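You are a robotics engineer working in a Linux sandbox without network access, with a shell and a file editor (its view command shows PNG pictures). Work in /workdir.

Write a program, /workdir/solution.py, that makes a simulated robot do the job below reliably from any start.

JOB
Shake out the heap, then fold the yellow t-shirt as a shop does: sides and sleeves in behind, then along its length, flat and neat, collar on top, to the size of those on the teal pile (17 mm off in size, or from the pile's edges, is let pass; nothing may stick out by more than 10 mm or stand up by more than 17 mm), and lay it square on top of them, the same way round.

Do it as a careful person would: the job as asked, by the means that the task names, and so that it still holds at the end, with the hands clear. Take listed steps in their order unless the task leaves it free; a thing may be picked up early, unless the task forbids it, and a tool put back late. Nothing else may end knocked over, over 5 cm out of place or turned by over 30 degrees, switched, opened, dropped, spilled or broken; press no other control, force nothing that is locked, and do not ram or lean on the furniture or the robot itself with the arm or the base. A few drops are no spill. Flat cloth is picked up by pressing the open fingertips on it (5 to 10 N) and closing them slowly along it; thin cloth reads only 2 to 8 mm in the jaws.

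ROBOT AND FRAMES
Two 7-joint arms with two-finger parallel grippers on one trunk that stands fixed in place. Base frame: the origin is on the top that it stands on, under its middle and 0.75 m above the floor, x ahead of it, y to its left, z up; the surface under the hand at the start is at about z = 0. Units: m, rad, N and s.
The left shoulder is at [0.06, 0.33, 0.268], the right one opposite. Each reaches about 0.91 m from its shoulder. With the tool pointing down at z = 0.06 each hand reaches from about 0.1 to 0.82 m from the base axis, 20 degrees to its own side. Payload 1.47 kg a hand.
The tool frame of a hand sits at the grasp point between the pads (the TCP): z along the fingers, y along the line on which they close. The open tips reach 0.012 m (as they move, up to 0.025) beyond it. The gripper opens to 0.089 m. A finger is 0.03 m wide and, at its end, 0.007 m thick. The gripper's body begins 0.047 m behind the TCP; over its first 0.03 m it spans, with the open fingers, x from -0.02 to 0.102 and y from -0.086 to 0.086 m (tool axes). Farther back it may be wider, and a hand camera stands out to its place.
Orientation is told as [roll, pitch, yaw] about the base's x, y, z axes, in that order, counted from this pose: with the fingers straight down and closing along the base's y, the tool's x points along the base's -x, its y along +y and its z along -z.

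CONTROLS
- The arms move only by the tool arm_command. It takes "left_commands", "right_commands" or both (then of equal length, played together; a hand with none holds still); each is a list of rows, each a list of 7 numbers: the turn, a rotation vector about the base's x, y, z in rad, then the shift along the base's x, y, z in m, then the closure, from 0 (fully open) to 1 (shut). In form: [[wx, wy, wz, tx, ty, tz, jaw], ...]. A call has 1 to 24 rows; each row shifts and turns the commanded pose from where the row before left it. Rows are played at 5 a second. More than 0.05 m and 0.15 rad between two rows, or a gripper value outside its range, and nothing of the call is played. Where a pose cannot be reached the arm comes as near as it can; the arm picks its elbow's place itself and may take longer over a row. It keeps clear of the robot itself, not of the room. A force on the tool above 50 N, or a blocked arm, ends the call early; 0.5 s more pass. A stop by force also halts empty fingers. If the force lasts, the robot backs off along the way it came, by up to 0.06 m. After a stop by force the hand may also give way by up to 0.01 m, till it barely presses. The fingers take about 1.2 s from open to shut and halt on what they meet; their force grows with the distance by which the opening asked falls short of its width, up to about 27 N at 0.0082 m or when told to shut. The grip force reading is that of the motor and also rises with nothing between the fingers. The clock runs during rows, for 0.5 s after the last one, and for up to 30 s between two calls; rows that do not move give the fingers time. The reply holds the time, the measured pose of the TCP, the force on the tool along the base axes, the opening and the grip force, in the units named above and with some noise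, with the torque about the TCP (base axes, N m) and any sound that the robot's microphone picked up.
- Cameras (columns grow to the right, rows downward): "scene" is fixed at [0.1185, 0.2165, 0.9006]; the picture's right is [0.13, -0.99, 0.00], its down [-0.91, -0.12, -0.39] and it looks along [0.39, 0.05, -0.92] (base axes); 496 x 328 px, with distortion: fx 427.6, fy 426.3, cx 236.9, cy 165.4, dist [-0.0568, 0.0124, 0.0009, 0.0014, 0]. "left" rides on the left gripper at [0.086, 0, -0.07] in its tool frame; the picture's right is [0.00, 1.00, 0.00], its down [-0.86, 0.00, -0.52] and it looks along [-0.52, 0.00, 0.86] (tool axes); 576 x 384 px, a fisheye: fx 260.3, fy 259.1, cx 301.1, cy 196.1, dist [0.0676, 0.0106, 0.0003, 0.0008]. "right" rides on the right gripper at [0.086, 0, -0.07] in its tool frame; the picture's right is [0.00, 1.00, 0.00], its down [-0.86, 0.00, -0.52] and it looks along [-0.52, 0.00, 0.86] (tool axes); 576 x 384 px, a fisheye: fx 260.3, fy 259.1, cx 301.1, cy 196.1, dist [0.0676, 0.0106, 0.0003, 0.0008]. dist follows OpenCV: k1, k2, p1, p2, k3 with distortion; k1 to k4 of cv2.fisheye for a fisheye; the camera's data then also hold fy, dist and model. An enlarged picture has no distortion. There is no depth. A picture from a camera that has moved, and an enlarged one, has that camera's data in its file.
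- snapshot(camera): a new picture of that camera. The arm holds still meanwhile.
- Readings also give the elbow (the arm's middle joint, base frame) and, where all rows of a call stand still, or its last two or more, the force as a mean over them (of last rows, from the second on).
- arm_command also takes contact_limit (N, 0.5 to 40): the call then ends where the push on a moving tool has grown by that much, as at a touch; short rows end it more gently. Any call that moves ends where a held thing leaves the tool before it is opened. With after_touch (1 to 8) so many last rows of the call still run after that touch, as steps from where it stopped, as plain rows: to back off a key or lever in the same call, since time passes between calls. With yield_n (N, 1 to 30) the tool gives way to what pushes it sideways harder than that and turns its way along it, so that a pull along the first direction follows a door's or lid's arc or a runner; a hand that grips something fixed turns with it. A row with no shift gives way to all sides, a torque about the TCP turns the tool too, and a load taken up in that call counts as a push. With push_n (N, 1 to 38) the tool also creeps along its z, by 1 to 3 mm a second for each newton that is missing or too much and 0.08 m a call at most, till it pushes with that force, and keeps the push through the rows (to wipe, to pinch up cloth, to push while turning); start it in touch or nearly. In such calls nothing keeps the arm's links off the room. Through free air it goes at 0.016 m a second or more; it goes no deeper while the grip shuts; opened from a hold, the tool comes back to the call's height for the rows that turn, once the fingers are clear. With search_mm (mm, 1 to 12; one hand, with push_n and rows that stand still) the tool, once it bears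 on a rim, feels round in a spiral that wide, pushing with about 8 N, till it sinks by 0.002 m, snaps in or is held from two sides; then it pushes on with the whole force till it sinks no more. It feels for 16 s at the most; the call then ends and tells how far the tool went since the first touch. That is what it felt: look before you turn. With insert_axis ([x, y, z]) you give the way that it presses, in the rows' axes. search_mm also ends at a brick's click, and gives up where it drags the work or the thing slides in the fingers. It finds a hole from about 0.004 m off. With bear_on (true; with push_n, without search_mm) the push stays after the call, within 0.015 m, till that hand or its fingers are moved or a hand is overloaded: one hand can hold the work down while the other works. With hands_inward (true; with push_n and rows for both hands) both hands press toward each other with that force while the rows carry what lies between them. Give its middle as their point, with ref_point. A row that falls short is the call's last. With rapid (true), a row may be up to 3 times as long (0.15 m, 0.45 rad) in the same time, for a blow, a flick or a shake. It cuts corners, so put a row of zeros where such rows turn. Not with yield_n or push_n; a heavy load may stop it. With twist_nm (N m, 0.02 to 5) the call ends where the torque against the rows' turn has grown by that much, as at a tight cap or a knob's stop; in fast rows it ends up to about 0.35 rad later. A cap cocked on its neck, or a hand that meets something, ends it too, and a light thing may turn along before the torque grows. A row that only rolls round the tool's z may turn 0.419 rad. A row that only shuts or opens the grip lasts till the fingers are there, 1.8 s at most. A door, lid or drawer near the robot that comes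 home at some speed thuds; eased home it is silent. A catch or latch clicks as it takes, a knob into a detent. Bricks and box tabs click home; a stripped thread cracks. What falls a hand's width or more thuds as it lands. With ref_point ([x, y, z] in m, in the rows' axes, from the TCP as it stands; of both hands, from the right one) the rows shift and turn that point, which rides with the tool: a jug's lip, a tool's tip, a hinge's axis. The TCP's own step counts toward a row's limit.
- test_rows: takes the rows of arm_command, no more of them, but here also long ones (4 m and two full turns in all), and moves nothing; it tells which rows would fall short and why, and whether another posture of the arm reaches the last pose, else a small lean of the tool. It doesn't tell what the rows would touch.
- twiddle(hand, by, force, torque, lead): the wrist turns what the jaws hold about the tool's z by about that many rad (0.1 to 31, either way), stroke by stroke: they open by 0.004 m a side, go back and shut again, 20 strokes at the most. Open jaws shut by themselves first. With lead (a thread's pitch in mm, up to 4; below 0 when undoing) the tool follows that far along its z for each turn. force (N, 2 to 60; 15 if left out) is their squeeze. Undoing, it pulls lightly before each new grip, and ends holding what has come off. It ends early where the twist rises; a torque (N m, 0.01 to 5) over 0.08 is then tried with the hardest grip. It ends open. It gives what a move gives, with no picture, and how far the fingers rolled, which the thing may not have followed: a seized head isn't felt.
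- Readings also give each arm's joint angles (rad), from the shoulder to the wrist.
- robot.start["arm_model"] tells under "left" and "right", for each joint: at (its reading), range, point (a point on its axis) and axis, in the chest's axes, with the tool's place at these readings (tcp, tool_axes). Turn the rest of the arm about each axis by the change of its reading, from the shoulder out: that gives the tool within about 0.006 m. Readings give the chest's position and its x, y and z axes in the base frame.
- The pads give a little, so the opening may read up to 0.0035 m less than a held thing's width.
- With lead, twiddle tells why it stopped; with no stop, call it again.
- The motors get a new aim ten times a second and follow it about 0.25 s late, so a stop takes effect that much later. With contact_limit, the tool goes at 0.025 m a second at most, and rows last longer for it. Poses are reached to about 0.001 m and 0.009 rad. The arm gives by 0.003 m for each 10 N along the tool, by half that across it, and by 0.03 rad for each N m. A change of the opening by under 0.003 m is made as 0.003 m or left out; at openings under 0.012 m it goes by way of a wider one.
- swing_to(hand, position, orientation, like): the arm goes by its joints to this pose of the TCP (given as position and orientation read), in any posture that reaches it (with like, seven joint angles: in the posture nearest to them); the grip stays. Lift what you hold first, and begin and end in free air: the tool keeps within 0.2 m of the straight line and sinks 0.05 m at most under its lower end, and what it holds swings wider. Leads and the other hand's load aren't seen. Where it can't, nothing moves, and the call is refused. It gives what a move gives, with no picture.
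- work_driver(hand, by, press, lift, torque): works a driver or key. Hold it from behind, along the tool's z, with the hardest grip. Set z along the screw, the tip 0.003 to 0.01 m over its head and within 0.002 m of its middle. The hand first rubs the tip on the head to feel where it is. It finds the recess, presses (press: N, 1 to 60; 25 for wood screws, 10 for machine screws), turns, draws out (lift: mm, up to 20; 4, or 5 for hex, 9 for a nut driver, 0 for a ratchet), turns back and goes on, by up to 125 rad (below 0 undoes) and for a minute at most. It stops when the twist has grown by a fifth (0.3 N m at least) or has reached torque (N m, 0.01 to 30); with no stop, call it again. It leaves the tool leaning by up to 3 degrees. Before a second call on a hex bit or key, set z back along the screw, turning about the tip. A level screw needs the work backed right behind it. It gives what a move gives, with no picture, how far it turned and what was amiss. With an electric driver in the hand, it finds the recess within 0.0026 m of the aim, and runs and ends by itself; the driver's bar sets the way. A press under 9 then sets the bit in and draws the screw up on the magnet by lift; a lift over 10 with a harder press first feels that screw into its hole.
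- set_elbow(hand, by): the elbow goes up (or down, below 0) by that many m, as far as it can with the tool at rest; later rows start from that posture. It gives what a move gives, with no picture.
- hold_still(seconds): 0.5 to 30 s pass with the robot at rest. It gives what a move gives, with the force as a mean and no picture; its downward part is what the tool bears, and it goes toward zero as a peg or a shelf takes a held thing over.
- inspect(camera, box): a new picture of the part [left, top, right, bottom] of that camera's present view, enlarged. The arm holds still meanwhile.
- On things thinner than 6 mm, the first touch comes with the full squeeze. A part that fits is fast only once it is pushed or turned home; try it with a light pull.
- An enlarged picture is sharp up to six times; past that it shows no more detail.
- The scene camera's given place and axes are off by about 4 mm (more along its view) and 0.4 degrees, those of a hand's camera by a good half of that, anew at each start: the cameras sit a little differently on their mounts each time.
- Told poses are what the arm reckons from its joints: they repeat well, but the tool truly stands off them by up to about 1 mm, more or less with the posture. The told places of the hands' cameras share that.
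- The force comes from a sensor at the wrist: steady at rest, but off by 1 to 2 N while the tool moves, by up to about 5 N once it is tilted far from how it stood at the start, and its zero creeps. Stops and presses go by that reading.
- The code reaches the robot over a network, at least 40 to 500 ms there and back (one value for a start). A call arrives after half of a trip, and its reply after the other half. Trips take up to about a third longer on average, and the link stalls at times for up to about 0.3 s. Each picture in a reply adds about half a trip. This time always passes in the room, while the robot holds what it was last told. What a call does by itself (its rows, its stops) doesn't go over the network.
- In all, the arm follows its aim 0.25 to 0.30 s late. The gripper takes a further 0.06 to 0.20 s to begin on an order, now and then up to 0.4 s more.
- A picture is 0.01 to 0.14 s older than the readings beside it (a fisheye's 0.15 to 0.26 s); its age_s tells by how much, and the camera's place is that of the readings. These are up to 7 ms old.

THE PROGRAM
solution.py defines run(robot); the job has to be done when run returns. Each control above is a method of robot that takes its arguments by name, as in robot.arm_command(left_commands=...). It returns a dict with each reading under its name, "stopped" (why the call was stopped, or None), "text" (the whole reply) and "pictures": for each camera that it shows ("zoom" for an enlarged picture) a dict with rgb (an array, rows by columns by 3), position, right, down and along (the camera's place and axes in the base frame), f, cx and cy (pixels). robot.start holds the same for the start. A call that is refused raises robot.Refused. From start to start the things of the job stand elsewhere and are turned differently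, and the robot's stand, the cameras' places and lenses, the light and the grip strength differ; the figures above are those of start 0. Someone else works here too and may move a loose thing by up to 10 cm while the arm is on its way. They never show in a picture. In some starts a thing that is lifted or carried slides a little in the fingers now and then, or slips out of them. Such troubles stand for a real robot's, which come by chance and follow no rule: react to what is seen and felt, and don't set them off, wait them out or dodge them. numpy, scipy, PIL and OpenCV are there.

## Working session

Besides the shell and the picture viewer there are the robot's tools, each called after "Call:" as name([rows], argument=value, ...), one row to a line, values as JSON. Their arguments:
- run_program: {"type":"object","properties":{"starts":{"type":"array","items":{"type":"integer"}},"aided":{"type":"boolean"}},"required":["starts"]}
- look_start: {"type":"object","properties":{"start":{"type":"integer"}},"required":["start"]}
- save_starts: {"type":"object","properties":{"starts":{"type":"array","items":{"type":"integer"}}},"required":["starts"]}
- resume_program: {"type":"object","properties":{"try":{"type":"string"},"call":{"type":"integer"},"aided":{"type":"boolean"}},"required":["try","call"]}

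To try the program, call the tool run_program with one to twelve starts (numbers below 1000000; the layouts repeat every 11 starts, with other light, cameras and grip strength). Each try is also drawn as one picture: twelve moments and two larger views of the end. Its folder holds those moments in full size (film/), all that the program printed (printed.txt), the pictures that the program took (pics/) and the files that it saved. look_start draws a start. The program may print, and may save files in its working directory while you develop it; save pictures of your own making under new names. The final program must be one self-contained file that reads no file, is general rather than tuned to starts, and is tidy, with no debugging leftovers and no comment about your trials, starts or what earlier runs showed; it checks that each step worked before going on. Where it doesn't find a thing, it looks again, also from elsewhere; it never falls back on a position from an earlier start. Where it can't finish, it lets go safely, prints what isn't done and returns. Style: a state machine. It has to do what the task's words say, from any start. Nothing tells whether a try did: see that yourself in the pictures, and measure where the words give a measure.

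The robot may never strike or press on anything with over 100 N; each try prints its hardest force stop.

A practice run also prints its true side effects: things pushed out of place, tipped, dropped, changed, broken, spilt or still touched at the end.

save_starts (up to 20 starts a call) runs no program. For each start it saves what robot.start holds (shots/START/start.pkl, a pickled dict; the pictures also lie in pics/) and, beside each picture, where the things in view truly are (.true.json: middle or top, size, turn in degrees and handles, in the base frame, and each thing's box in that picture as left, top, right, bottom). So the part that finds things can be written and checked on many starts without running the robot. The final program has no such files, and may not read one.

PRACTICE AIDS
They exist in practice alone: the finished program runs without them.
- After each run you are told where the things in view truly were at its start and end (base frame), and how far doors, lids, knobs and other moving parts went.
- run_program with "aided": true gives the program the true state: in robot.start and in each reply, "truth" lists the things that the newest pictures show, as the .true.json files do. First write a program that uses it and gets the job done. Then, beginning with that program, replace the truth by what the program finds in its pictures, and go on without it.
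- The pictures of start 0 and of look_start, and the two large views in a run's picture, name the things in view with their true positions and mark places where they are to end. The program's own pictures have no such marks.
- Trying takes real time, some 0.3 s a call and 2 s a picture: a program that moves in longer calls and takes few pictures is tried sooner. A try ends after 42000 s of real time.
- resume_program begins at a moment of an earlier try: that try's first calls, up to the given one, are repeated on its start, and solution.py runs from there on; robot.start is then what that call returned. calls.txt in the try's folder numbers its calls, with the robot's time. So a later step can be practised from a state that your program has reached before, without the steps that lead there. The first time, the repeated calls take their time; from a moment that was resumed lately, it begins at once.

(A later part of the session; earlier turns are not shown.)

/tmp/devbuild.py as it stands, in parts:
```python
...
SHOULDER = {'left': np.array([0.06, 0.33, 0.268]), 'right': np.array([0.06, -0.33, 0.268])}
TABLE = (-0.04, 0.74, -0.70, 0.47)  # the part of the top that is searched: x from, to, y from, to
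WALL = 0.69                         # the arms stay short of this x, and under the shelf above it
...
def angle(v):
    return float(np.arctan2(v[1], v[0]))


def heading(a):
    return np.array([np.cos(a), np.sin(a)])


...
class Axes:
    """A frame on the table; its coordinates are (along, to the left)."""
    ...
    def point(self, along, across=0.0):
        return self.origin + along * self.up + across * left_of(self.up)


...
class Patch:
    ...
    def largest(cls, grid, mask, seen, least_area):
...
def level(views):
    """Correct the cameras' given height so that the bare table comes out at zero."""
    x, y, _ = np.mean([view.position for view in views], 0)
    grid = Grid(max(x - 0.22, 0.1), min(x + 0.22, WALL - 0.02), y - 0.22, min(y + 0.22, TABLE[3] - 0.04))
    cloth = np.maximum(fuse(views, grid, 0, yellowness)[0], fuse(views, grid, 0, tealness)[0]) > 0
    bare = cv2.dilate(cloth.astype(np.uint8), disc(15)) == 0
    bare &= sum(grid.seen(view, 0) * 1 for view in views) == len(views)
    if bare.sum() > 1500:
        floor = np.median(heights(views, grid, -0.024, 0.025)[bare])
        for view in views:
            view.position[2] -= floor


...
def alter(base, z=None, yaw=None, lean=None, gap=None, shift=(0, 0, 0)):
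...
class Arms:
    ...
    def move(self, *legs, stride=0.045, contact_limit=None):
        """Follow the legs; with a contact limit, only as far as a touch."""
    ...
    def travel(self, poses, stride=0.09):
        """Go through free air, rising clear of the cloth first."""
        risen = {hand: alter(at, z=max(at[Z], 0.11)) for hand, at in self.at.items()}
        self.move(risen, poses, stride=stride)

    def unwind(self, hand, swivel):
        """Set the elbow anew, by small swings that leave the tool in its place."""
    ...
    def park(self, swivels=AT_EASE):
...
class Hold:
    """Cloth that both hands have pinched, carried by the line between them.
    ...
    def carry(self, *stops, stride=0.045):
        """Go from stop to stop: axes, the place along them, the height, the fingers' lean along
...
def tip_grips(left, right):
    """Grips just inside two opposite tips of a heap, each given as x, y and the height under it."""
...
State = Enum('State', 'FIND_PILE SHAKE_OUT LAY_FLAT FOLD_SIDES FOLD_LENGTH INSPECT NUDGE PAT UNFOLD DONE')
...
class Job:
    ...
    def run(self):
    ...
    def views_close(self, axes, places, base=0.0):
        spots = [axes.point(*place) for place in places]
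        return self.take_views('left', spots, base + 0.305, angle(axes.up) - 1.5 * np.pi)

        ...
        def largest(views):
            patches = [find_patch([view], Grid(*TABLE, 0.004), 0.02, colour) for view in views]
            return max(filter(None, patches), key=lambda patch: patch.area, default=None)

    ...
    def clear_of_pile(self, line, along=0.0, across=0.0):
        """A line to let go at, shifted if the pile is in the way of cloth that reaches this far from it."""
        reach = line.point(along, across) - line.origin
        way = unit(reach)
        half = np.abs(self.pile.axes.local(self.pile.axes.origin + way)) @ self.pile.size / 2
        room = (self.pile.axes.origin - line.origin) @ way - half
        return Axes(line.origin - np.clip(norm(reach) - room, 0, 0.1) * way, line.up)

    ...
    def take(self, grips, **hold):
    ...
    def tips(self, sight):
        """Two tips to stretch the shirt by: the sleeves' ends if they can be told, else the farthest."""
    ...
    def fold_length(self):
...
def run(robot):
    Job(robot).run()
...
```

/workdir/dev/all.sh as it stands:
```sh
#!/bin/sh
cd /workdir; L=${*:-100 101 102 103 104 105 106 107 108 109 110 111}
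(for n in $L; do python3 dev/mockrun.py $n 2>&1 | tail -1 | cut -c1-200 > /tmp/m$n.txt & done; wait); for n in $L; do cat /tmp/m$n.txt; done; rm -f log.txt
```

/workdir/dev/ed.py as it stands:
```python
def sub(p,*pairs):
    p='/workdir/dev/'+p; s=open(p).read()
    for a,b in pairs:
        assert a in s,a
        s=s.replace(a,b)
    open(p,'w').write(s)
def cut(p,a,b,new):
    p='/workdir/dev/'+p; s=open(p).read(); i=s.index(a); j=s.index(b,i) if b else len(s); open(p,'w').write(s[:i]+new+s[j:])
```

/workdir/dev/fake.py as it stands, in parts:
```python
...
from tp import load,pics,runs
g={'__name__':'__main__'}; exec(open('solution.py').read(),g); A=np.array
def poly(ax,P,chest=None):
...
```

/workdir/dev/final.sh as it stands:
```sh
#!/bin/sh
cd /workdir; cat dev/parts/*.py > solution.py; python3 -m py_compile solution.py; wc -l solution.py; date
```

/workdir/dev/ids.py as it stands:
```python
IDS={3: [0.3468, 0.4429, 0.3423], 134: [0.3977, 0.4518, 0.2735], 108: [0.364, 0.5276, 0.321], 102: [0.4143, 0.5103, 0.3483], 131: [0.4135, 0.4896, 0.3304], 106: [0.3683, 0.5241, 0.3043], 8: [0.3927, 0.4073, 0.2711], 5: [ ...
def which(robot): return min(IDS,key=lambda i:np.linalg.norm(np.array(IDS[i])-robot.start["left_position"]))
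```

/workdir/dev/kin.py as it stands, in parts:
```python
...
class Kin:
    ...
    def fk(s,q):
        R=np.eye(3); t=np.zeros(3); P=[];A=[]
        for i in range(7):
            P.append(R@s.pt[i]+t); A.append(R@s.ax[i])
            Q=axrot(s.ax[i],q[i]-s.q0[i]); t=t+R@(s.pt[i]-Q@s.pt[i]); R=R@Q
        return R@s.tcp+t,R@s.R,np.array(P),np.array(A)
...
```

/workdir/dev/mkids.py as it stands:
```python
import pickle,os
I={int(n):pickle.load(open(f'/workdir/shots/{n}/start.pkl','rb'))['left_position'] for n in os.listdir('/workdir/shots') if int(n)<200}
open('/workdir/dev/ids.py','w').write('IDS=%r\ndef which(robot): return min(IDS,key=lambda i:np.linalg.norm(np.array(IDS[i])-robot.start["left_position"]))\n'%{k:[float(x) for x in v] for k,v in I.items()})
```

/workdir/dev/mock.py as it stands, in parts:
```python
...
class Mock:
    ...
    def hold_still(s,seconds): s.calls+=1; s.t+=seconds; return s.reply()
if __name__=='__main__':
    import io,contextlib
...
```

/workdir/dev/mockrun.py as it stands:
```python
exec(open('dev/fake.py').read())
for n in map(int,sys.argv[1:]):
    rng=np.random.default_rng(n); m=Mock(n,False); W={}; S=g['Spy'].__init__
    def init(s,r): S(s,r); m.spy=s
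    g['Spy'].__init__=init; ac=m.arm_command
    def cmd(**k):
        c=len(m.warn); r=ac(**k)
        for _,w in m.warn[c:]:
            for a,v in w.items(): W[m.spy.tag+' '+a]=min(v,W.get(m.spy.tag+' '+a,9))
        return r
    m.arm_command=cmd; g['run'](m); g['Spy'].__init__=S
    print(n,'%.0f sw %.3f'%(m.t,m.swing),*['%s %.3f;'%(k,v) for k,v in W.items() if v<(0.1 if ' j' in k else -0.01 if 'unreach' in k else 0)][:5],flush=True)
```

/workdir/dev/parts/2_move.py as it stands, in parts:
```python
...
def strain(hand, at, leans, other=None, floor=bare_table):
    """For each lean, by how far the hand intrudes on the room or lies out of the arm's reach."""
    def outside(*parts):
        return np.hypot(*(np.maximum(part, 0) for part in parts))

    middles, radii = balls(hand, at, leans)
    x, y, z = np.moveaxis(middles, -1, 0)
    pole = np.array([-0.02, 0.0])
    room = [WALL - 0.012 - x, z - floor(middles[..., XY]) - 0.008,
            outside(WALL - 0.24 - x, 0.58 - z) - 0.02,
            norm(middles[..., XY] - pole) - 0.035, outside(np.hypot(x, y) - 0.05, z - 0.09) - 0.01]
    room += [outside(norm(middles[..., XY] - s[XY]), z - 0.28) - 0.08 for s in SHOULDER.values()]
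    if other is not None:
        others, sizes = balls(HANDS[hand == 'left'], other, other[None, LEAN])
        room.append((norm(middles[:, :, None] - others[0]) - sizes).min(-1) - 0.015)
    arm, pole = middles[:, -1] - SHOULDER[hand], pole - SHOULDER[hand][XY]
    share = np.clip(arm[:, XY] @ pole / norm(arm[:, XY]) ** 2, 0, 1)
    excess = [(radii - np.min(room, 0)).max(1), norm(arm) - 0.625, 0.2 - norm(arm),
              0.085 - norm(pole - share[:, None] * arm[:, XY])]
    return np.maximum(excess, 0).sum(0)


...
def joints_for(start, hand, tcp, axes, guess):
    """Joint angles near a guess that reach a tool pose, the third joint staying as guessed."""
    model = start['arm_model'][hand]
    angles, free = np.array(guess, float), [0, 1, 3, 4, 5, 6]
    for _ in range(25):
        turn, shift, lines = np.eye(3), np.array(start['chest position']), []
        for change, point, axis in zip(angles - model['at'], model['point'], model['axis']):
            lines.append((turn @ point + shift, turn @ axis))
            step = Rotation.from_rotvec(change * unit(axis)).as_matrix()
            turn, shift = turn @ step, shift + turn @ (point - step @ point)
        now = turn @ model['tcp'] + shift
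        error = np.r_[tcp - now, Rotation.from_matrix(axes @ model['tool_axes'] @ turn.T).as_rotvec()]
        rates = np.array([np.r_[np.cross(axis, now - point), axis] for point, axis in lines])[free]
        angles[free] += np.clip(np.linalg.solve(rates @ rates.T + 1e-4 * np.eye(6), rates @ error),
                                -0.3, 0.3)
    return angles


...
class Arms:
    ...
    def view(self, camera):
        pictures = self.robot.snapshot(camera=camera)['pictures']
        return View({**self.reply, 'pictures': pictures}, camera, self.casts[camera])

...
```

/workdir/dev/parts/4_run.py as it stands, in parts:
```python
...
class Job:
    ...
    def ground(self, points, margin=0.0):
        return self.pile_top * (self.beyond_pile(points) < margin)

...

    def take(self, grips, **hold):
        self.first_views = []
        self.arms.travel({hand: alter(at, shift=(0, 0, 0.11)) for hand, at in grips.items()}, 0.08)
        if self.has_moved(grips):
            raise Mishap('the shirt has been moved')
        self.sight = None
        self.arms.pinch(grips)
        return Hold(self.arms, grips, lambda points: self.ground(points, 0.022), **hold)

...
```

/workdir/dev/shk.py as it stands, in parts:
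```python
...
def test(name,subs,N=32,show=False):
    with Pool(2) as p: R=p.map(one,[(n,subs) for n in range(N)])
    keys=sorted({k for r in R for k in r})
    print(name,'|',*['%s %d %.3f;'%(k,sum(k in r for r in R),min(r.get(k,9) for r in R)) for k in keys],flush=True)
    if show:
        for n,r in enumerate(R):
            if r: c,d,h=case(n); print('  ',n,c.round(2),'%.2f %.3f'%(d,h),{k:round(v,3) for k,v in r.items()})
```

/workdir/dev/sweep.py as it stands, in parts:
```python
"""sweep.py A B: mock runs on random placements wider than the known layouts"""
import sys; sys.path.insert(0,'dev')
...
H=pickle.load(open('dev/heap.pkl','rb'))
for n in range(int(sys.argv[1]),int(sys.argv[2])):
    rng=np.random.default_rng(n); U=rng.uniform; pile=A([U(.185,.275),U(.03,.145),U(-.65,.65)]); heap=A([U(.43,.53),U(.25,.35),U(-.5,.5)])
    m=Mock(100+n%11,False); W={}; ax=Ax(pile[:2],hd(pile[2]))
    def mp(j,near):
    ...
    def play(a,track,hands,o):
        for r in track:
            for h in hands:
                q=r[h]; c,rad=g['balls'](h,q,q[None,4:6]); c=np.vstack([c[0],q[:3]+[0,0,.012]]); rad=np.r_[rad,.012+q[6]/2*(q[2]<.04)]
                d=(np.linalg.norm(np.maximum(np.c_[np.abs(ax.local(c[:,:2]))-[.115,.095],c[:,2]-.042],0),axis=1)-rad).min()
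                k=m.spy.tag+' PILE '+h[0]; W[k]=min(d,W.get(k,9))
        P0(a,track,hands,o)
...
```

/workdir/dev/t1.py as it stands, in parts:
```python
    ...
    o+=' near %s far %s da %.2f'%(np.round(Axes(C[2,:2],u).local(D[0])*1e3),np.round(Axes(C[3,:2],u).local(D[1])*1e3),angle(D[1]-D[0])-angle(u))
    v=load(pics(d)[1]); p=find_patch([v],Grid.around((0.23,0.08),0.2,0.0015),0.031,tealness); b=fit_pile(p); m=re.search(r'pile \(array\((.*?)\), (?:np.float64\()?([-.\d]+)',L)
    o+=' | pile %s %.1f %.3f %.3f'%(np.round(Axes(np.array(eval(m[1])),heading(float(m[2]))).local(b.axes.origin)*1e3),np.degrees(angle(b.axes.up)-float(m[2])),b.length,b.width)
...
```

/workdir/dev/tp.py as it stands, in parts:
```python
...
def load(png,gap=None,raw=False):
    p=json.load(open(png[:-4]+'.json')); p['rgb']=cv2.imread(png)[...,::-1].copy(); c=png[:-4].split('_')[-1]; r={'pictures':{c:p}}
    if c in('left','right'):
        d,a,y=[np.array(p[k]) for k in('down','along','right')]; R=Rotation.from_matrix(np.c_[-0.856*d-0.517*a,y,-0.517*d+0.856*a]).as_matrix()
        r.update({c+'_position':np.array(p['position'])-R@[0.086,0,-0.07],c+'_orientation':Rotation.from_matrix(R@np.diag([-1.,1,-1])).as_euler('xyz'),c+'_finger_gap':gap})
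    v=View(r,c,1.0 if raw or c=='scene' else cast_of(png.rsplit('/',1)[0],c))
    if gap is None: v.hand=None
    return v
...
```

```bash
cd /workdir; cat > /tmp/v.py <<'E'
import sys; sys.path.insert(0,'dev')
from shk import *
def sw(s): return ("State.SHAKE_OUT: (-0.9, -0.3)","State.SHAKE_OUT: (%s, -0.3)"%s)
def hov(s): return ("        hold = self.take(tip_grips(*self.tips(sight)))\n","        grips = tip_grips(*self.tips(sight))\n        self.arms.travel({'left': alter(grips['left'], shift=(0, 0, 0.11))})\n        self.arms.unwind('left', %s)\n        hold = self.take(grips)\n"%s)
for s in (-1.6,-1.3,0.3,0.9): test('sw %s'%s,[sw(s)])
for s0,s1 in ((0.3,0.5),(0.3,0.9),(-1.3,-2.0),(-1.3,-2.3)): test('sw %s hov %s'%(s0,s1),[sw(s0),hov(s1)])
E
python3 /tmp/v.py 2>&1 | sed 's/np.float64//g' | cut -c1-250
```

```text
sw -1.6 | arms 10 -0.033; left j3 2 -0.161;
sw -1.3 | arms 3 -0.016; left fore pole 9 -0.005;
sw 0.3 | arms 19 -0.040;
sw 0.9 | arms 12 -0.034;
sw 0.3 hov 0.5 | arms 11 -0.034;
sw 0.3 hov 0.9 | MISHAP 9 -1.000; arms 10 -0.029; left fore pole 5 -0.003; left j3 3 -0.169;
sw -1.3 hov -2.0 | arms 2 -0.016; left fore pole 5 -0.005;
sw -1.3 hov -2.3 | arms 8 -0.030; left fore pole 3 -0.003;
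```

```bash
cd /workdir; cat > /tmp/v.py <<'E'
import sys; sys.path.insert(0,'dev')
from shk import *
def sw(s): return ("State.SHAKE_OUT: (-0.9, -0.3)","State.SHAKE_OUT: (%s, -0.3)"%s)
def turn(t,l1,l2=0.2): return ("hold.carry((start, 0, 0.1, 0.1), (halfway, 0, 0.26, 0.2), aloft)","hold.carry((Axes(start.origin, heading(angle(start.up) * %s)), 0, 0.1, %s), (halfway, 0, 0.26, %s), aloft)"%(t,l1,l2))
test('sw -1.3',[sw(-1.3)],48,True)
for s in (-1.15,-1.4): test('sw %s'%s,[sw(s)],48)
for t,l1,l2 in ((1,-0.1,0.2),(1,-0.1,0),(0.8,0.1,0.2),(0.8,0,0.2)): test('sw -1.3 turn %s %s %s'%(t,l1,l2),[sw(-1.3),turn(t,l1,l2)],48)
E
python3 /tmp/v.py 2>&1 | sed 's/np.float64//g' | cut -c1-250
```

```text
sw -1.3 | arms 3 -0.016; left fore pole 11 -0.005;
   0 [0.48 0.31] 0.51 0.119 {'left fore pole': (-0.001)}
   3 [0.45 0.28] 0.53 0.128 {'left fore pole': (-0.002)}
   4 [0.43 0.26] 0.17 0.123 {'arms': (-0.004)}
   9 [0.44 0.28] 0.08 0.121 {'arms': (-0.016)}
   10 [0.44 0.3 ] 0.97 0.135 {'left fore pole': (-0.005)}
   15 [0.47 0.31] 0.68 0.117 {'left fore pole': (-0.003)}
   19 [0.45 0.29] 0.51 0.132 {'left fore pole': (-0.004)}
   20 [0.49 0.28] 0.11 0.129 {'arms': (-0.003), 'left fore pole': (-0.003)}
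   23 [0.46 0.34] 0.96 0.130 {'left fore pole': (-0.004)}
   24 [0.46 0.28] 0.41 0.133 {'left fore pole': (-0.001)}
   31 [0.5  0.35] 0.71 0.129 {'left fore pole': (-0.001)}
   43 [0.45 0.26] 0.44 0.132 {'left fore pole': (-0.001)}
   47 [0.49 0.29] 0.37 0.126 {'left fore pole': (-0.001)}
sw -1.15 | MISHAP 1 -1.000; arms 19 -0.037; left fore pole 17 -0.011; left fore shelf 1 -0.012; left j1 1 -1.025; left j3 1 -0.904; left j7 1 -2.550; left jump 1 -0.182; left unreachable 1 -0.382; left wrist shelf 1 -0.007;
sw -1.4 | arms 1 -0.012; left fore pole 2 -0.003;
sw -1.3 turn 1 -0.1 0.2 | arms 4 -0.019; left fore pole 5 -0.006;
sw -1.3 turn 1 -0.1 0 | arms 1 -0.003; left fore pole 1 -0.001;
sw -1.3 turn 0.8 0.1 0.2 | arms 7 -0.016; left fore pole 13 -0.006;
sw -1.3 turn 0.8 0 0.2 | arms 4 -0.015; left fore pole 9 -0.009;
```

```bash
cd /workdir; cat > /tmp/v.py <<'E'
import sys; sys.path.insert(0,'dev')
from shk import *
def sw(s): return ("State.SHAKE_OUT: (-0.9, -0.3)","State.SHAKE_OUT: (%s, -0.3)"%s)
def hov(s): return ("        hold = self.take(tip_grips(*self.tips(sight)))\n","        grips = tip_grips(*self.tips(sight))\n        self.arms.travel({'left': alter(grips['left'], shift=(0, 0, 0.11))})\n        self.arms.unwind('left', %s)\n        hold = self.take(grips)\n"%s)
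def turn(t,l1,l2=0.2): return ("hold.carry((start, 0, 0.1, 0.1), (halfway, 0, 0.26, 0.2), aloft)","hold.carry((Axes(start.origin, heading(angle(start.up) * %s)), 0, 0.1, %s), (halfway, 0, 0.26, %s), aloft)"%(t,l1,l2))
for s in (-1.3,-1.4,-1.5):
    test('sw %s lean'%s,[sw(s),turn(1,-0.1,0)],64)
    test('sw %s lean hov2'%s,[sw(s),turn(1,-0.1,0),hov(-2.0)],64)
test('sw -1.4 lean0',[sw(-1.4),turn(1,0,0)],64)
test('sw -0.9 lean',[turn(1,-0.1,0)],64)
E
python3 /tmp/v.py 2>&1 | sed 's/np.float64//g' | cut -c1-250
```

```text
sw -1.3 lean | arms 1 -0.003; left fore pole 1 -0.001;
sw -1.3 lean hov2 | arms 1 -0.003; left fore pole 1 -0.000;
sw -1.4 lean | left fore pole 3 -0.001;
sw -1.4 lean hov2 | left fore pole 3 -0.001;
sw -1.5 lean | left fore pole 3 -0.001;
sw -1.5 lean hov2 | left fore pole 3 -0.001;
sw -1.4 lean0 | arms 1 -0.005; left fore pole 1 -0.002;
sw -0.9 lean | arms 11 -0.079; left fore pole 9 -0.018; left j3 2 -0.036;
```

```bash
cd /workdir; python3 - <<'E'
import sys; sys.path.insert(0,'/workdir/dev')
from ed import *
sub('parts/4_run.py',("State.SHAKE_OUT: (-0.9, -0.3)","State.SHAKE_OUT: (-1.4, -0.3)"))
sub('parts/3_job.py',("hold.carry((start, 0, 0.1, 0.1), (halfway, 0, 0.26, 0.2), aloft)","hold.carry((start, 0, 0.1, -0.1), (halfway, 0, 0.26, 0), aloft)"))
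for f in ('sweep.py','fake.py'):
    s=open('/workdir/dev/'+f).read().replace("open('solution.py')","open(__import__('os').environ.get('SOL','solution.py'))"); open('/workdir/dev/'+f,'w').write(s)
E
cat > dev/mkd.sh <<'E'
#!/bin/sh
# dev build into /tmp/devbuild.py (solution.py untouched)
cd /workdir; cat dev/parts/*.py dev/hooks.py dev/ids.py dev/spy.py dev/m12.py > /tmp/devbuild.py
E
sh dev/mkd.sh; export SOL=/tmp/devbuild.py; (python3 dev/sweep.py 0 60 > /tmp/a.txt 2>&1 & python3 dev/sweep.py 60 120 > /tmp/b.txt 2>&1; wait); cat /tmp/a.txt /tmp/b.txt | cut -c1-200; rm -f log.txt; cmp solution.py dev/final_v1.py
```

```text
4 P [0.27 0.09 0.62] H [ 0.44  0.31 -0.12] sides PILE l -0.002;
5 P [0.26 0.12 0.02] H [ 0.46  0.26 -0.12] shake PILE r -0.007;
13 P [0.26 0.13 0.4 ] H [0.46 0.26 0.45] shake PILE r -0.003; sides PILE l -0.004;
15 P [ 0.25  0.12 -0.2 ] H [ 0.43  0.31 -0.35] shake PILE r -0.006; shake arms fore/wrist -0.015; shake arms fore/axis -0.015;
16 P [ 0.24  0.08 -0.53] H [ 0.46  0.31 -0.48] shake arms fore/wrist -0.012; shake arms fore/axis -0.012;
18 P [ 0.22  0.11 -0.28] H [0.44 0.35 0.06] shake left fore pole -0.003;
20 P [ 0.21  0.08 -0.49] H [ 0.48  0.29 -0.43] shake arms fore/wrist -0.003; shake arms fore/axis -0.003;
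21 P [0.26 0.1  0.27] H [0.44 0.31 0.48] shake PILE r -0.004;
34 P [ 0.19  0.13 -0.33] H [0.5  0.3  0.29] length right fore pole -0.006;
37 P [ 0.25  0.11 -0.56] H [ 0.5   0.28 -0.05] sides PILE l -0.006;
41 P [ 0.27  0.12 -0.49] H [ 0.51  0.33 -0.15] sides PILE l -0.007;
47 P [ 0.25  0.12 -0.05] H [ 0.44  0.35 -0.18] shake left fore pole -0.003;
51 P [ 0.27  0.07 -0.32] H [ 0.45  0.33 -0.28] sides PILE l -0.007;
52 P [0.24 0.1  0.03] H [0.43 0.31 0.47] shake PILE r -0.002;
54 P [ 0.21  0.09 -0.55] H [ 0.49  0.26 -0.04] length right fore pole -0.004;
64 P [ 0.27  0.09 -0.56] H [ 0.46  0.34 -0.42] sides PILE l -0.007;
66 P [ 0.27  0.11 -0.56] H [0.49 0.3  0.35] sides PILE l -0.007;
82 P [ 0.27  0.13 -0.37] H [0.53 0.29 0.44] sides PILE l -0.006;
93 P [ 0.27  0.09 -0.05] H [ 0.47  0.32 -0.44] sides PILE l -0.002;
96 P [0.25 0.11 0.06] H [0.48 0.3  0.18] shake PILE r -0.002;
98 P [ 0.27  0.13 -0.56] H [ 0.46  0.26 -0.15] shake PILE r -0.005; sides PILE l -0.007;
100 P [ 0.26  0.1  -0.27] H [0.43 0.35 0.1 ] shake left fore pole -0.003;
104 P [ 0.26  0.11 -0.37] H [0.44 0.29 0.25] sides PILE l -0.002;
108 P [ 0.26  0.1  -0.5 ] H [ 0.47  0.27 -0.42] sides PILE l -0.007;
109 P [0.23 0.13 0.33] H [ 0.46  0.31 -0.31] shake left fore pole -0.003;
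118 P [ 0.27  0.14 -0.29] H [ 0.45  0.3  -0.46] shake PILE r -0.008; shake arms fore/wrist -0.009; shake arms fore/axis -0.009;
119 P [0.27 0.11 0.41] H [ 0.44  0.33 -0.48] sides PILE l -0.005;
```

```bash
cd /workdir; export SOL=/tmp/devbuild.py; sed "s/^                k=m.spy.tag+' PILE '+h\[0\];/                if d<-0.001: D=np.linalg.norm(np.maximum(np.c_[np.abs(ax.local(c[:,:2]))-[.115,.095],c[:,2]-.042],0),axis=1)-rad; print(m.spy.tag,m.calls,h,'ball',D.argmin(),'%.3f'%d,q.round(3),file=sys.stderr)\n                k=m.spy.tag+' PILE '+h[0];/; s/range(int(sys.argv\[1\]),int(sys.argv\[2\]))/map(int,sys.argv[1:])/" dev/sweep.py > /tmp/sw2.py; python3 /tmp/sw2.py 41 5 2>&1 | cut -c1-150 | head -30; rm -f log.txt
```

```text
sides 78 left ball 0 -0.007 [ 0.488  0.073  0.011 -5.232  0.417 -0.239  0.   ]
sides 79 left ball 0 -0.007 [ 0.488  0.073  0.011 -5.222  0.417 -0.239  0.025]
sides 79 left ball 0 -0.007 [ 0.488  0.073  0.011 -5.232  0.417 -0.239  0.025]
sides 79 left ball 0 -0.007 [ 0.488  0.073  0.011 -5.222  0.417 -0.239  0.025]
sides 79 left ball 0 -0.007 [ 0.488  0.073  0.011 -5.232  0.417 -0.239  0.025]
41 P [ 0.27  0.12 -0.49] H [ 0.51  0.33 -0.15] sides PILE l -0.007;
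shake 37 right ball 8 -0.007 [ 0.367  0.25   0.026 -4.055 -0.244  0.317  0.05 ]
shake 37 right ball 8 -0.007 [ 0.367  0.25   0.013 -4.055 -0.244  0.317  0.05 ]
shake 37 right ball 8 -0.007 [ 3.670e-01  2.500e-01  1.000e-03 -4.055e+00 -2.440e-01  3.170e-01
  5.000e-02]
shake 37 right ball 8 -0.007 [ 3.670e-01  2.500e-01  1.000e-03 -4.045e+00 -2.440e-01  3.170e-01
  5.000e-02]
shake 37 right ball 8 -0.002 [ 3.670e-01  2.500e-01  1.000e-03 -4.055e+00 -2.440e-01  3.170e-01
  4.000e-02]
5 P [0.26 0.12 0.02] H [ 0.46  0.26 -0.12] shake PILE r -0.007;
```

```bash
cd /workdir; python3 - <<'E'
import sys; sys.path.insert(0,'/workdir/dev')
from ed import *
sub('parts/4_run.py',("def take(self, grips, **hold):","def take(self, grips, depth=0.0, splay=0.0):"),
("return Hold(self.arms, grips, lambda points: self.ground(points, 0.022), **hold)","return Hold(self.arms, grips, lambda points: self.ground(points, 0.022) + depth, depth, splay)"))
import json,glob,numpy as np,pickle
for n in range(11):
    T={}
    for f in sorted(glob.glob(f'shots/{n}/pics/000*.true.json')):
        for t in json.load(open(f))['things']: T[t['name']]=t
    d=pickle.load(open(f'shots/{n}/start.pkl','rb'))
    print(n,np.round(d['left_position'],2),np.round(d['right_position'],2),np.round(d['pictures']['scene']['position'],2),*['%s %s'%(k[:14],np.round(t.get('centre',t.get('top',[0,0]))[:2],2)) for k,t in T.items() if 'shirt' not in k])
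E
python3 - <<'E'
import cv2,numpy as np
I=[cv2.resize(cv2.imread(f'/workdir/shots/{n}/pics/000_scene.png'),(372,246)) for n in range(12)]
cv2.imwrite('/workdir/view/a.png',np.vstack([np.hstack(I[4*k:4*k+4]) for k in range(3)]))
E
```

```text
0 [0.35 0.49 0.29] [ 0.46 -0.    0.31] [0.12 0.22 0.9 ]
1 [0.42 0.49 0.28] [0.39 0.03 0.32] [0.14 0.1  0.85]
2 [0.37 0.4  0.33] [0.39 0.06 0.32] [0.29 0.25 0.87]
3 [0.35 0.44 0.34] [0.46 0.02 0.36] [0.49 0.26 0.92] letter tray [0.62 0.29]
4 [0.35 0.46 0.37] [0.46 0.03 0.35] [0.12 0.24 0.88]
5 [0.38 0.52 0.32] [0.46 0.   0.27] [0.5  0.47 0.9 ] letter e tile [0.57 0.39] letter a tile [0.57 0.34] letter k tile [0.62 0.39] letter o tile [0.62 0.34] letter tray [0.62 0.29]
6 [0.34 0.48 0.33] [0.39 0.01 0.3 ] [0.41 0.33 0.92] cookie stamp b [0.57 0.07] letter tray [0.57 0.34] letter v tile [0.52 0.24]
7 [0.32 0.47 0.37] [ 0.46 -0.    0.3 ] [0.44 0.28 0.95] cookie stamp b [0.62 0.02] letter tray [0.62 0.29]
8 [0.39 0.41 0.27] [0.46 0.09 0.28] [0.28 0.26 0.87]
9 [0.37 0.52 0.34] [0.39 0.02 0.36] [0.17 0.16 0.91]
10 [0.41 0.53 0.26] [0.46 0.02 0.31] [0.23 0.17 0.92]
```

View /workdir/view/a.png

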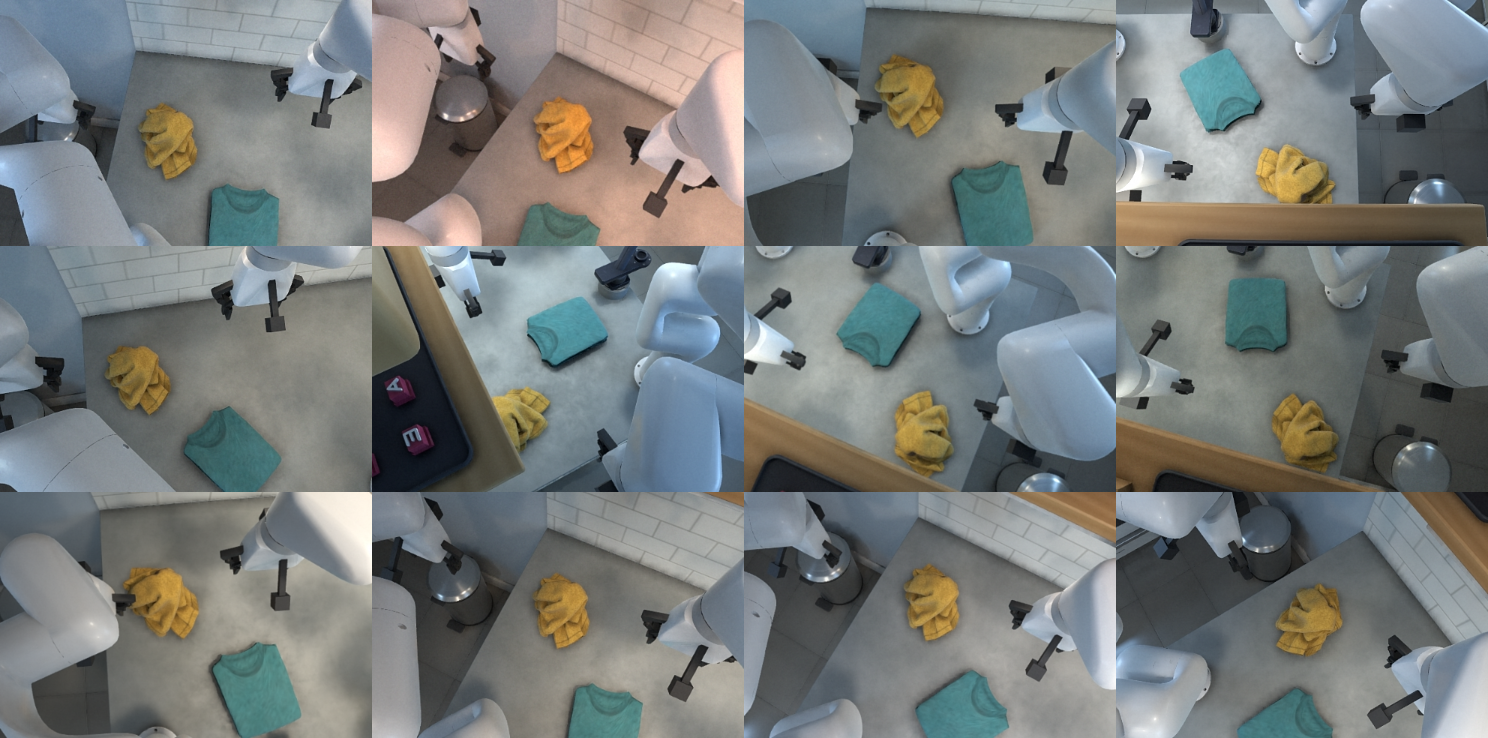

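```bash
cd /workdir; python3 - <<'E'
import sys; sys.path.insert(0,'/workdir/dev')
from ed import *
import subprocess
print(subprocess.run("grep -n 'TABLE' dev/parts/*.py | cut -c1-160",shell=True,capture_output=True,text=True).stdout)
sub('parts/0_head.py',("TABLE = (-0.04, 0.74, -0.70, 0.47)","TABLE = (-0.04, 0.74, -0.70, 0.52)"))
sub('parts/1_see.py',("TABLE[3] - 0.04","TABLE[3] - 0.09"))
sub('sweep.py',("    m=Mock(100+n%11,False);","    k=0\n    if n>=1000:\n        sh=A([(0,-.05),(0,.05),(.05,-.05),(.05,0),(.05,.05)][n%5]); pile=A([U(.2,.26),U(.04,.135),U(-.6,.6)]); heap=A([U(.44,.52),U(.26,.33),U(-.45,.45)]); pile[:2]-=sh; heap[:2]-=sh; k=6 if sh[0] else 0; pile[0]=max(pile[0],.19)\n    m=Mock(100+(n%11 if n<1000 else k),False);"))
E
sh dev/mkd.sh; export SOL=/tmp/devbuild.py; (python3 dev/sweep.py 1000 1040 > /tmp/a.txt 2>&1 & python3 dev/sweep.py 1040 1080 > /tmp/b.txt 2>&1; wait); cat /tmp/a.txt /tmp/b.txt | cut -c1-200; rm -f log.txt
```

```text
dev/parts/0_head.py:29:TABLE = (-0.04, 0.74, -0.70, 0.47)  # the part of the top that is searched: x from, to, y from, to
dev/parts/1_see.py:86:    grid = Grid(*TABLE, 0.01)
dev/parts/1_see.py:210:    grid = Grid(max(x - 0.22, 0.1), min(x + 0.22, WALL - 0.02), y - 0.22, min(y + 0.22, TABLE[3] - 0.04))
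dev/parts/4_run.py:99:            patches = [find_patch([view], Grid(*TABLE, 0.004), 0.02, colour) for view in views]
dev/parts/4_run.py:112:        shirt = find_patch(views, Grid(*TABLE), z, yellowness)

1000 P [0.22 0.16 0.06] H [ 0.51  0.37 -0.23] shake left fore pole -0.002;
1007 P [ 0.19  0.11 -0.17] H [ 0.39  0.37 -0.01] shake left fore pole -0.007;
1009 P [ 0.19  0.04 -0.57] H [ 0.4   0.28 -0.4 ] shake arms fore/wrist -0.007; shake arms fore/axis -0.007;
1010 P [ 0.22  0.14 -0.5 ] H [0.49 0.33 0.34] length right fore pole -0.003;
1015 P [ 0.22  0.16 -0.22] H [ 0.47  0.33 -0.33] length right j7 -0.225; end right j7 -0.252;
1020 P [0.23 0.14 0.24] H [0.47 0.37 0.22] shake left fore pole -0.005;
1022 P [ 0.2   0.13 -0.43] H [0.45 0.34 0.34] length right fore pole -0.011;
1027 P [ 0.19  0.1  -0.55] H [0.46 0.35 0.16] length right fore pole -0.015; length right wrist pole -0.010; end right fore pole -0.008; end right wrist pole -0.003;
1030 P [ 0.22  0.09 -0.59] H [0.45 0.35 0.22] length right fore pole -0.004;
1037 P [ 0.2   0.17 -0.21] H [0.42 0.34 0.29] shake left fore pole -0.003;
1042 P [ 0.19  0.15 -0.28] H [0.39 0.33 0.35] shake left fore pole -0.004;
1047 P [0.19 0.16 0.46] H [0.42 0.36 0.3 ] end left f1 ownbase -0.006; nudge left f1 ownbase -0.006; pat left f1 ownbase -0.006; nudge left f2 ownbase -0.005;
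1054 P [ 0.2   0.08 -0.21] H [ 0.41  0.23 -0.1 ] shake PILE r -0.004;
1055 P [ 0.22  0.13 -0.09] H [ 0.44  0.34 -0.36] shake arms fore/wrist -0.004; shake arms fore/axis -0.004; shake left fore pole -0.003;
1057 P [ 0.2   0.14 -0.58] H [0.4  0.37 0.24] shake left fore pole -0.006; length right fore pole -0.032; end right fore pole -0.020;
1058 P [ 0.19  0.08 -0.6 ] H [ 0.45  0.32 -0.25] length right fore pole -0.010; length right wrist pole -0.005;
1067 P [0.19 0.15 0.37] H [ 0.41  0.37 -0.28] end left f1 ownbase -0.005; nudge left f1 ownbase -0.005; pat left f1 ownbase -0.005;
1070 P [0.21 0.17 0.52] H [ 0.5   0.34 -0.4 ] end left f1 ownbase -0.005; nudge left f1 ownbase -0.005; pat left f1 ownbase -0.005; nudge left f2 ownbase -0.008;
```

```bash
cd /workdir; cat > dev/len.py <<'E'
"""len.py: FOLD_LENGTH alone in the mock over many pile placements, for variants"""
import sys; sys.path.insert(0,'dev')
import numpy as np, cv2, shk
from mock import Mock
from multiprocessing import Pool
A=np.array
def case(n):
    r=np.random.default_rng(2000+n); U=r.uniform
    return A([U(.19,.265),U(.02,.17)]),U(-.62,.62),r.normal(0,.008,2),r.normal(0,.04)
def one(a):
    n,subs=a; s=shk.SRC
    for x,y in subs:
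        assert x in s,x
        s=s.replace(x,y)
    g={'__name__':'x'}; exec(s,g); g['level']=lambda v:None
    m=Mock(100+(6 if n%4==0 else 0),False); j=g['Job'](m); Ax=g['Axes']; hd=g['heading']; c,d,e,t=case(n)
    j.pile=g['Box'](Ax(c,hd(d)),.229,.189,1,None); j.pile_top=.041; j.has_moved=lambda g:False; j.may_restart=lambda:False
    goal=j.clear_of_pile(g['STRIP'],along=-0.045); j.lies=Ax(goal.point(.083),g['left_of'](goal.up)); j.state=g['State'].FOLD_LENGTH
    def mp(near): j.arms.park(); j.views_close(near,g['in_line'](.06),.04)
    j.measure_pile=mp; ax=Ax(j.lies.origin+e,hd(g['angle'](j.lies.up)+t)); G=g['Grid'](*g['TABLE']); k=np.zeros(G.shape,np.uint8)
    cv2.fillPoly(k,[np.round((G.corner-A([ax.point(a*.217,b*.088) for a,b in((-1,-1),(1,-1),(1,1),(-1,1))]))/G.cell)[:,::-1].astype(np.int32)],1)
    j.behold=lambda v,z:g['Sight']([],g['Patch'].largest(G,k>0,np.ones(G.shape,bool),.004),ax.point(.04))
    j.arms.move({k:g['alter'](at,z=.24) for k,at in j.arms.at.items()}); j.arms.park()
    j.arms.move({h:g['alter'](j.arms.at[h],yaw=y) for h,y in(('left',-5.23),('right',-2.09))}); m.warn=[]; W={}
    try: j.fold_length(); j.arms.park()
    except (g['Mishap'],AssertionError) as e: W['MISHAP']=-1
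    for call,w in m.warn:
        for k,v in w.items():
            if v<(0.05 if ' j' in k else -0.01 if 'unreach' in k else 0.0):
                k='arms' if k.startswith('arms') else k; W[k]=min(v,W.get(k,9))
    return W
def test(name,subs,N=48,show=False):
    with Pool(2) as p: R=p.map(one,[(n,subs) for n in range(N)])
    keys=sorted({k for r in R for k in r})
    print(name,'|',*['%s %d %.3f;'%(k,sum(k in r for r in R),min(r.get(k,9) for r in R)) for k in keys],flush=True)
    if show:
        for n,r in enumerate(R):
            if r: print('  ',n,case(n)[0].round(2),'%.2f'%case(n)[1],{k:round(float(v),3) for k,v in r.items()})
E
cat > /tmp/v.py <<'E'
import sys; sys.path.insert(0,'dev')
from len import *
def sw(l,r): return ("State.PAT: (0.3, -0.3)","State.FOLD_LENGTH: (%s, %s), State.PAT: (0.3, -0.3)"%(l,r))
test('base',[],64,True)
for r in (-0.6,-0.3,0.3,0.6): test('r %s'%r,[sw(0.3,r)],64)
E
python3 /tmp/v.py 2>&1 | cut -c1-250
```

```text
base | right fore pole 6 -0.037; right wrist pole 1 -0.002;
   0 [0.23 0.12] -0.59 {'right fore pole': -0.007}
   27 [0.19 0.08] -0.52 {'right fore pole': -0.007, 'right wrist pole': -0.002}
   40 [0.24 0.12] -0.57 {'right fore pole': -0.001}
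   41 [0.23 0.15] -0.48 {'right fore pole': -0.002}
   55 [0.25 0.17] -0.58 {'right fore pole': -0.011}
   59 [0.21 0.15] -0.61 {'right fore pole': -0.037}
r -0.6 | right j7 9 -0.755;
r -0.3 | right fore pole 2 -0.009; right j7 7 -0.633;
r 0.3 | right fore pole 8 -0.044; right wrist pole 1 -0.003;
r 0.6 | right fore pole 10 -0.045; right wrist pole 1 -0.003;
```

```bash
cd /workdir; cat > /tmp/v.py <<'E'
import sys; sys.path.insert(0,'dev')
from len import *
def sw(l,r): return ("State.PAT: (0.3, -0.3)","State.FOLD_LENGTH: (%s, %s), State.PAT: (0.3, -0.3)"%(l,r))
test('r -0.3',[sw(0.3,-0.3)],64,True)
import mock
R0=mock.Mock.reply
def rep(s,pics=None):
    r=R0(s,pics); p,R,P,A=s.K['right'].fk(s.q['right'])
    if s.calls>8 and np.abs(s.q['right']-getattr(s,'lq',0)).max()>.12: print(s.calls,s.q['right'].round(1),p.round(2),'W',P[4].round(2),'E',P[3].round(2)); s.lq=s.q['right'].copy()
    return r
mock.Mock.reply=rep
print(one((59,[]))); print(mock.Mock(100).K['right'].lim.round(2).tolist())
E
python3 /tmp/v.py 2>&1 | cut -c1-200
```

```text
r -0.3 | right fore pole 2 -0.009; right j7 7 -0.633;
   27 [0.19 0.08] -0.52 {'right fore pole': -0.0}
   38 [0.24 0.17] -0.34 {'right j7': -0.101}
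   40 [0.24 0.12] -0.57 {'right j7': 0.037}
   41 [0.23 0.15] -0.48 {'right j7': -0.381}
   44 [0.22 0.15] -0.40 {'right j7': -0.202}
   50 [0.25 0.16] -0.56 {'right j7': -0.589}
   55 [0.25 0.17] -0.58 {'right j7': -0.633}
   59 [0.21 0.15] -0.61 {'right j7': -0.026, 'right fore pole': -0.009}
9 [-0.3 -0.2  0.1  2.3  0.   1.  -1.3] [ 0.46 -0.42  0.19] W [ 0.39 -0.4   0.44] E [ 0.07 -0.33  0.57]
28 [-0.1  0.2  0.4  2.1  0.   1.   0.7] [ 0.51 -0.19  0.14] W [ 0.47 -0.22  0.39] E [ 0.17 -0.32  0.54]
29 [-0.   0.4  0.3  2.1 -0.   0.7  0.8] [ 0.51 -0.19  0.03] W [ 0.47 -0.23  0.28] E [ 0.23 -0.32  0.51]
30 [-0.1 -0.9  0.6  2.6  1.   1.1  2. ] [ 0.32 -0.05  0.27] W [ 0.2  -0.17  0.47] E [-0.13 -0.28  0.49]
31 [-0.  -1.1  0.8  2.6  1.1  1.   2.4] [ 0.28 -0.01  0.27] W [ 0.13 -0.12  0.46] E [-0.18 -0.28  0.44]
32 [ 0.1 -1.1  1.1  2.7  1.3  0.9  2.5] [0.21 0.04 0.21] W [ 0.07 -0.08  0.39] E [-0.2  -0.3   0.41]
33 [-0.3 -0.9  1.6  2.3  1.4  1.   2.7] [0.11 0.13 0.08] W [0.06 0.03 0.32] E [-0.15 -0.22  0.45]
34 [-0.1 -0.9  1.4  2.3  1.2  1.1  2.9] [0.09 0.14 0.16] W [0.05 0.03 0.39] E [-0.15 -0.25  0.46]
35 [-0.8 -0.2  0.5  2.3  0.1  1.   1.9] [ 0.46 -0.42  0.2 ] W [ 0.39 -0.4   0.44] E [ 0.07 -0.3   0.56]
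39 [-0.2 -0.2  0.   2.3  0.   1.   2. ] [ 0.46 -0.42  0.2 ] W [ 0.39 -0.4   0.44] E [ 0.07 -0.33  0.57]
{'right fore pole': np.float64(-0.03735354108405187)}
[[-3.05, 3.05], [-2.02, 2.06], [-3.05, 3.05], [-0.05, 3.16], [-3.05, 3.05], [-1.66, 3.11], [-3.05, 3.05]]
```

```bash
cd /workdir; cat dev/parts/*.py > /tmp/v2.py; python3 - <<'E'
import pickle,glob,numpy as np,os
G=[]
for f in ('dev/final_v1.py','/tmp/v2.py'):
    g={'__name__':'x'}; exec(open(f).read(),g); G.append(g)
worst=0;n=0;none=0
for d in sorted(glob.glob('shots/*/start.pkl')):
    s=pickle.load(open(d,'rb')); out=[]
    for g in G:
        casts={h:g['colour_cast'](g['View'](s,h)) for h in g['HANDS']}; V=[g['View'](s,h,casts[h]) for h in g['HANDS']]; o=[]
        for col in ('yellowness','tealness'):
            P=[g['find_patch']([v],g['Grid'](*g['TABLE'],0.004),0.02,g[col]) for v in V]; p=max(filter(None,P),key=lambda p:p.area,default=None)
            o.append(np.r_[p.centre,p.area] if p else np.zeros(3))
        out.append((np.array(o),np.array(list(casts.values()))))
    e=np.abs(out[0][0]-out[1][0]).max(); c=np.abs(out[0][1]-out[1][1]).max(); n+=1
    if e>0.004 or c>0.02: print(d,out[0][0].round(3).tolist(),out[1][0].round(3).tolist(),'cast %.3f'%c)
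    worst=max(worst,e)
print(n,worst)
E
sh dev/mkd.sh; cp /tmp/devbuild.py solution.py; sh dev/all.sh; cp dev/final_v1.py solution.py; diff dev/final_v1.py /tmp/v2.py | grep '^>' | cut -c1-130; awk 'length>112' /tmp/v2.py
```

```text
shots/2/start.pkl [[0.488, 0.301, 0.028], [0.256, 0.079, 0.018]] [[0.483, 0.297, 0.028], [0.256, 0.078, 0.019]] cast 0.003
shots/206/start.pkl [[0.458, 0.277, 0.035], [0.262, 0.123, 0.006]] [[0.459, 0.276, 0.035], [0.263, 0.118, 0.006]] cast 0.005
84 0.0051765765053055635
100 418 sw 0.065
101 344 sw 0.065
102 357 sw 0.066
103 453 sw 0.069
104 363 sw 0.066
105 447 sw 0.065
106 445 sw 0.069
107 362 sw 0.064
108 446 sw 0.068
109 829 sw 0.069
110 469 sw 0.065
111 464 sw 0.066 nudge left f2 ownbase -0.007;
> TABLE = (-0.04, 0.74, -0.70, 0.52)  # the part of the top that is searched: x from, to, y from, to
>     grid = Grid(max(x - 0.22, 0.1), min(x + 0.22, WALL - 0.02), y - 0.22, min(y + 0.22, TABLE[3] - 0.09))
> def bare_table(points):
>     return 0.0
> 
> 
> def strain(hand, at, leans, other=None, floor=bare_table):
>     room = [WALL - 0.012 - x, z - floor(middles[..., XY]) - 0.008,
>             outside(WALL - 0.24 - x, 0.58 - z) - 0.02,
> def cleared(hand, at, axis=None, other=None, stiffness=3.0, floor=bare_table):
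> def both_cleared(poses, axis, stiffness, floor=bare_table):
>     def __init__(self, arms, grips, floor, depth=0.0, splay=0.0):
>         self.line, self.floor = None, floor
>     hold.carry((start, 0, 0.1, -0.1), (halfway, 0, 0.26, 0), aloft)
>     def over(along):
>         # The way runs a little aslant, against the skew that the unequal side folds give the strip.
>         return Axes(goal.point(along, -0.04 * (along + 0.1)), goal.up), 0
> 
>     hold.carry((start, 0.02, 0.12, 0), (start, 0.03, touch + 0.025, 0), (*over(0.033), touch + 0.025, 0))
>     hold.carry((*over(0.008), touch + 0.02, 0), (*over(-0.047), touch - 0.04, 0), stride=0.016)
>     hold.splay, hold.floor = SPLAY, lambda points: top + 0.015
>     hold.carry(*((*over(-share * hanging), top + 0.008 + rise * hanging, -0.2 * share)
> SWIVELS = {State.SHAKE_OUT: (-1.4, -0.3), State.LAY_FLAT: (-0.2, -0.75), State.FOLD_SIDES: (0.1, -0.3),
>     def ground(self, points, margin=0.0):
>         return self.pile_top * (self.beyond_pile(points) < margin)
>     def clear_of_pile(self, line, along=0.0, across=0.0):
>         """A line to let go at, shifted if the pile is in the way of cloth that reaches this far from it."""
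>         reach = line.point(along, across) - line.origin
>         way = unit(reach)
>         half = np.abs(self.pile.axes.local(self.pile.axes.origin + way)) @ self.pile.size / 2
>         room = (self.pile.axes.origin - line.origin) @ way - half
>         return Axes(line.origin - np.clip(norm(reach) - room, 0, 0.1) * way, line.up)
>     def take(self, grips, depth=0.0, splay=0.0):
>         return Hold(self.arms, grips, lambda points: self.ground(points, 0.022) + depth, depth, splay)
>         goal = self.clear_of_pile(SHAKEN, across=0.165)
>         goal = self.clear_of_pile(SPREAD, across=0.165)
>         goal = self.clear_of_pile(STRIP, along=-0.045)
>         goal = self.clear_of_pile(SPREAD, across=0.165)
```

```bash
cd /workdir; python3 - <<'E'
import sys; sys.path.insert(0,'/workdir/dev')
from ed import *
sub('parts/2_move.py',('''"""For each lean, by how far the hand intrudes on the room or lies out of the arm's reach."""''','''"""For each lean, by how far the hand intrudes on the room or lies out of the arm's reach.

    The floor tells, for points on the table, the height that the hand has to stay above."""'''))
E
sh dev/final.sh; cp solution.py dev/final_v2.py; python3 -m pyflakes solution.py 2>/dev/null
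```

```text
1345 solution.py
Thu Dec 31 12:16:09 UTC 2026
```

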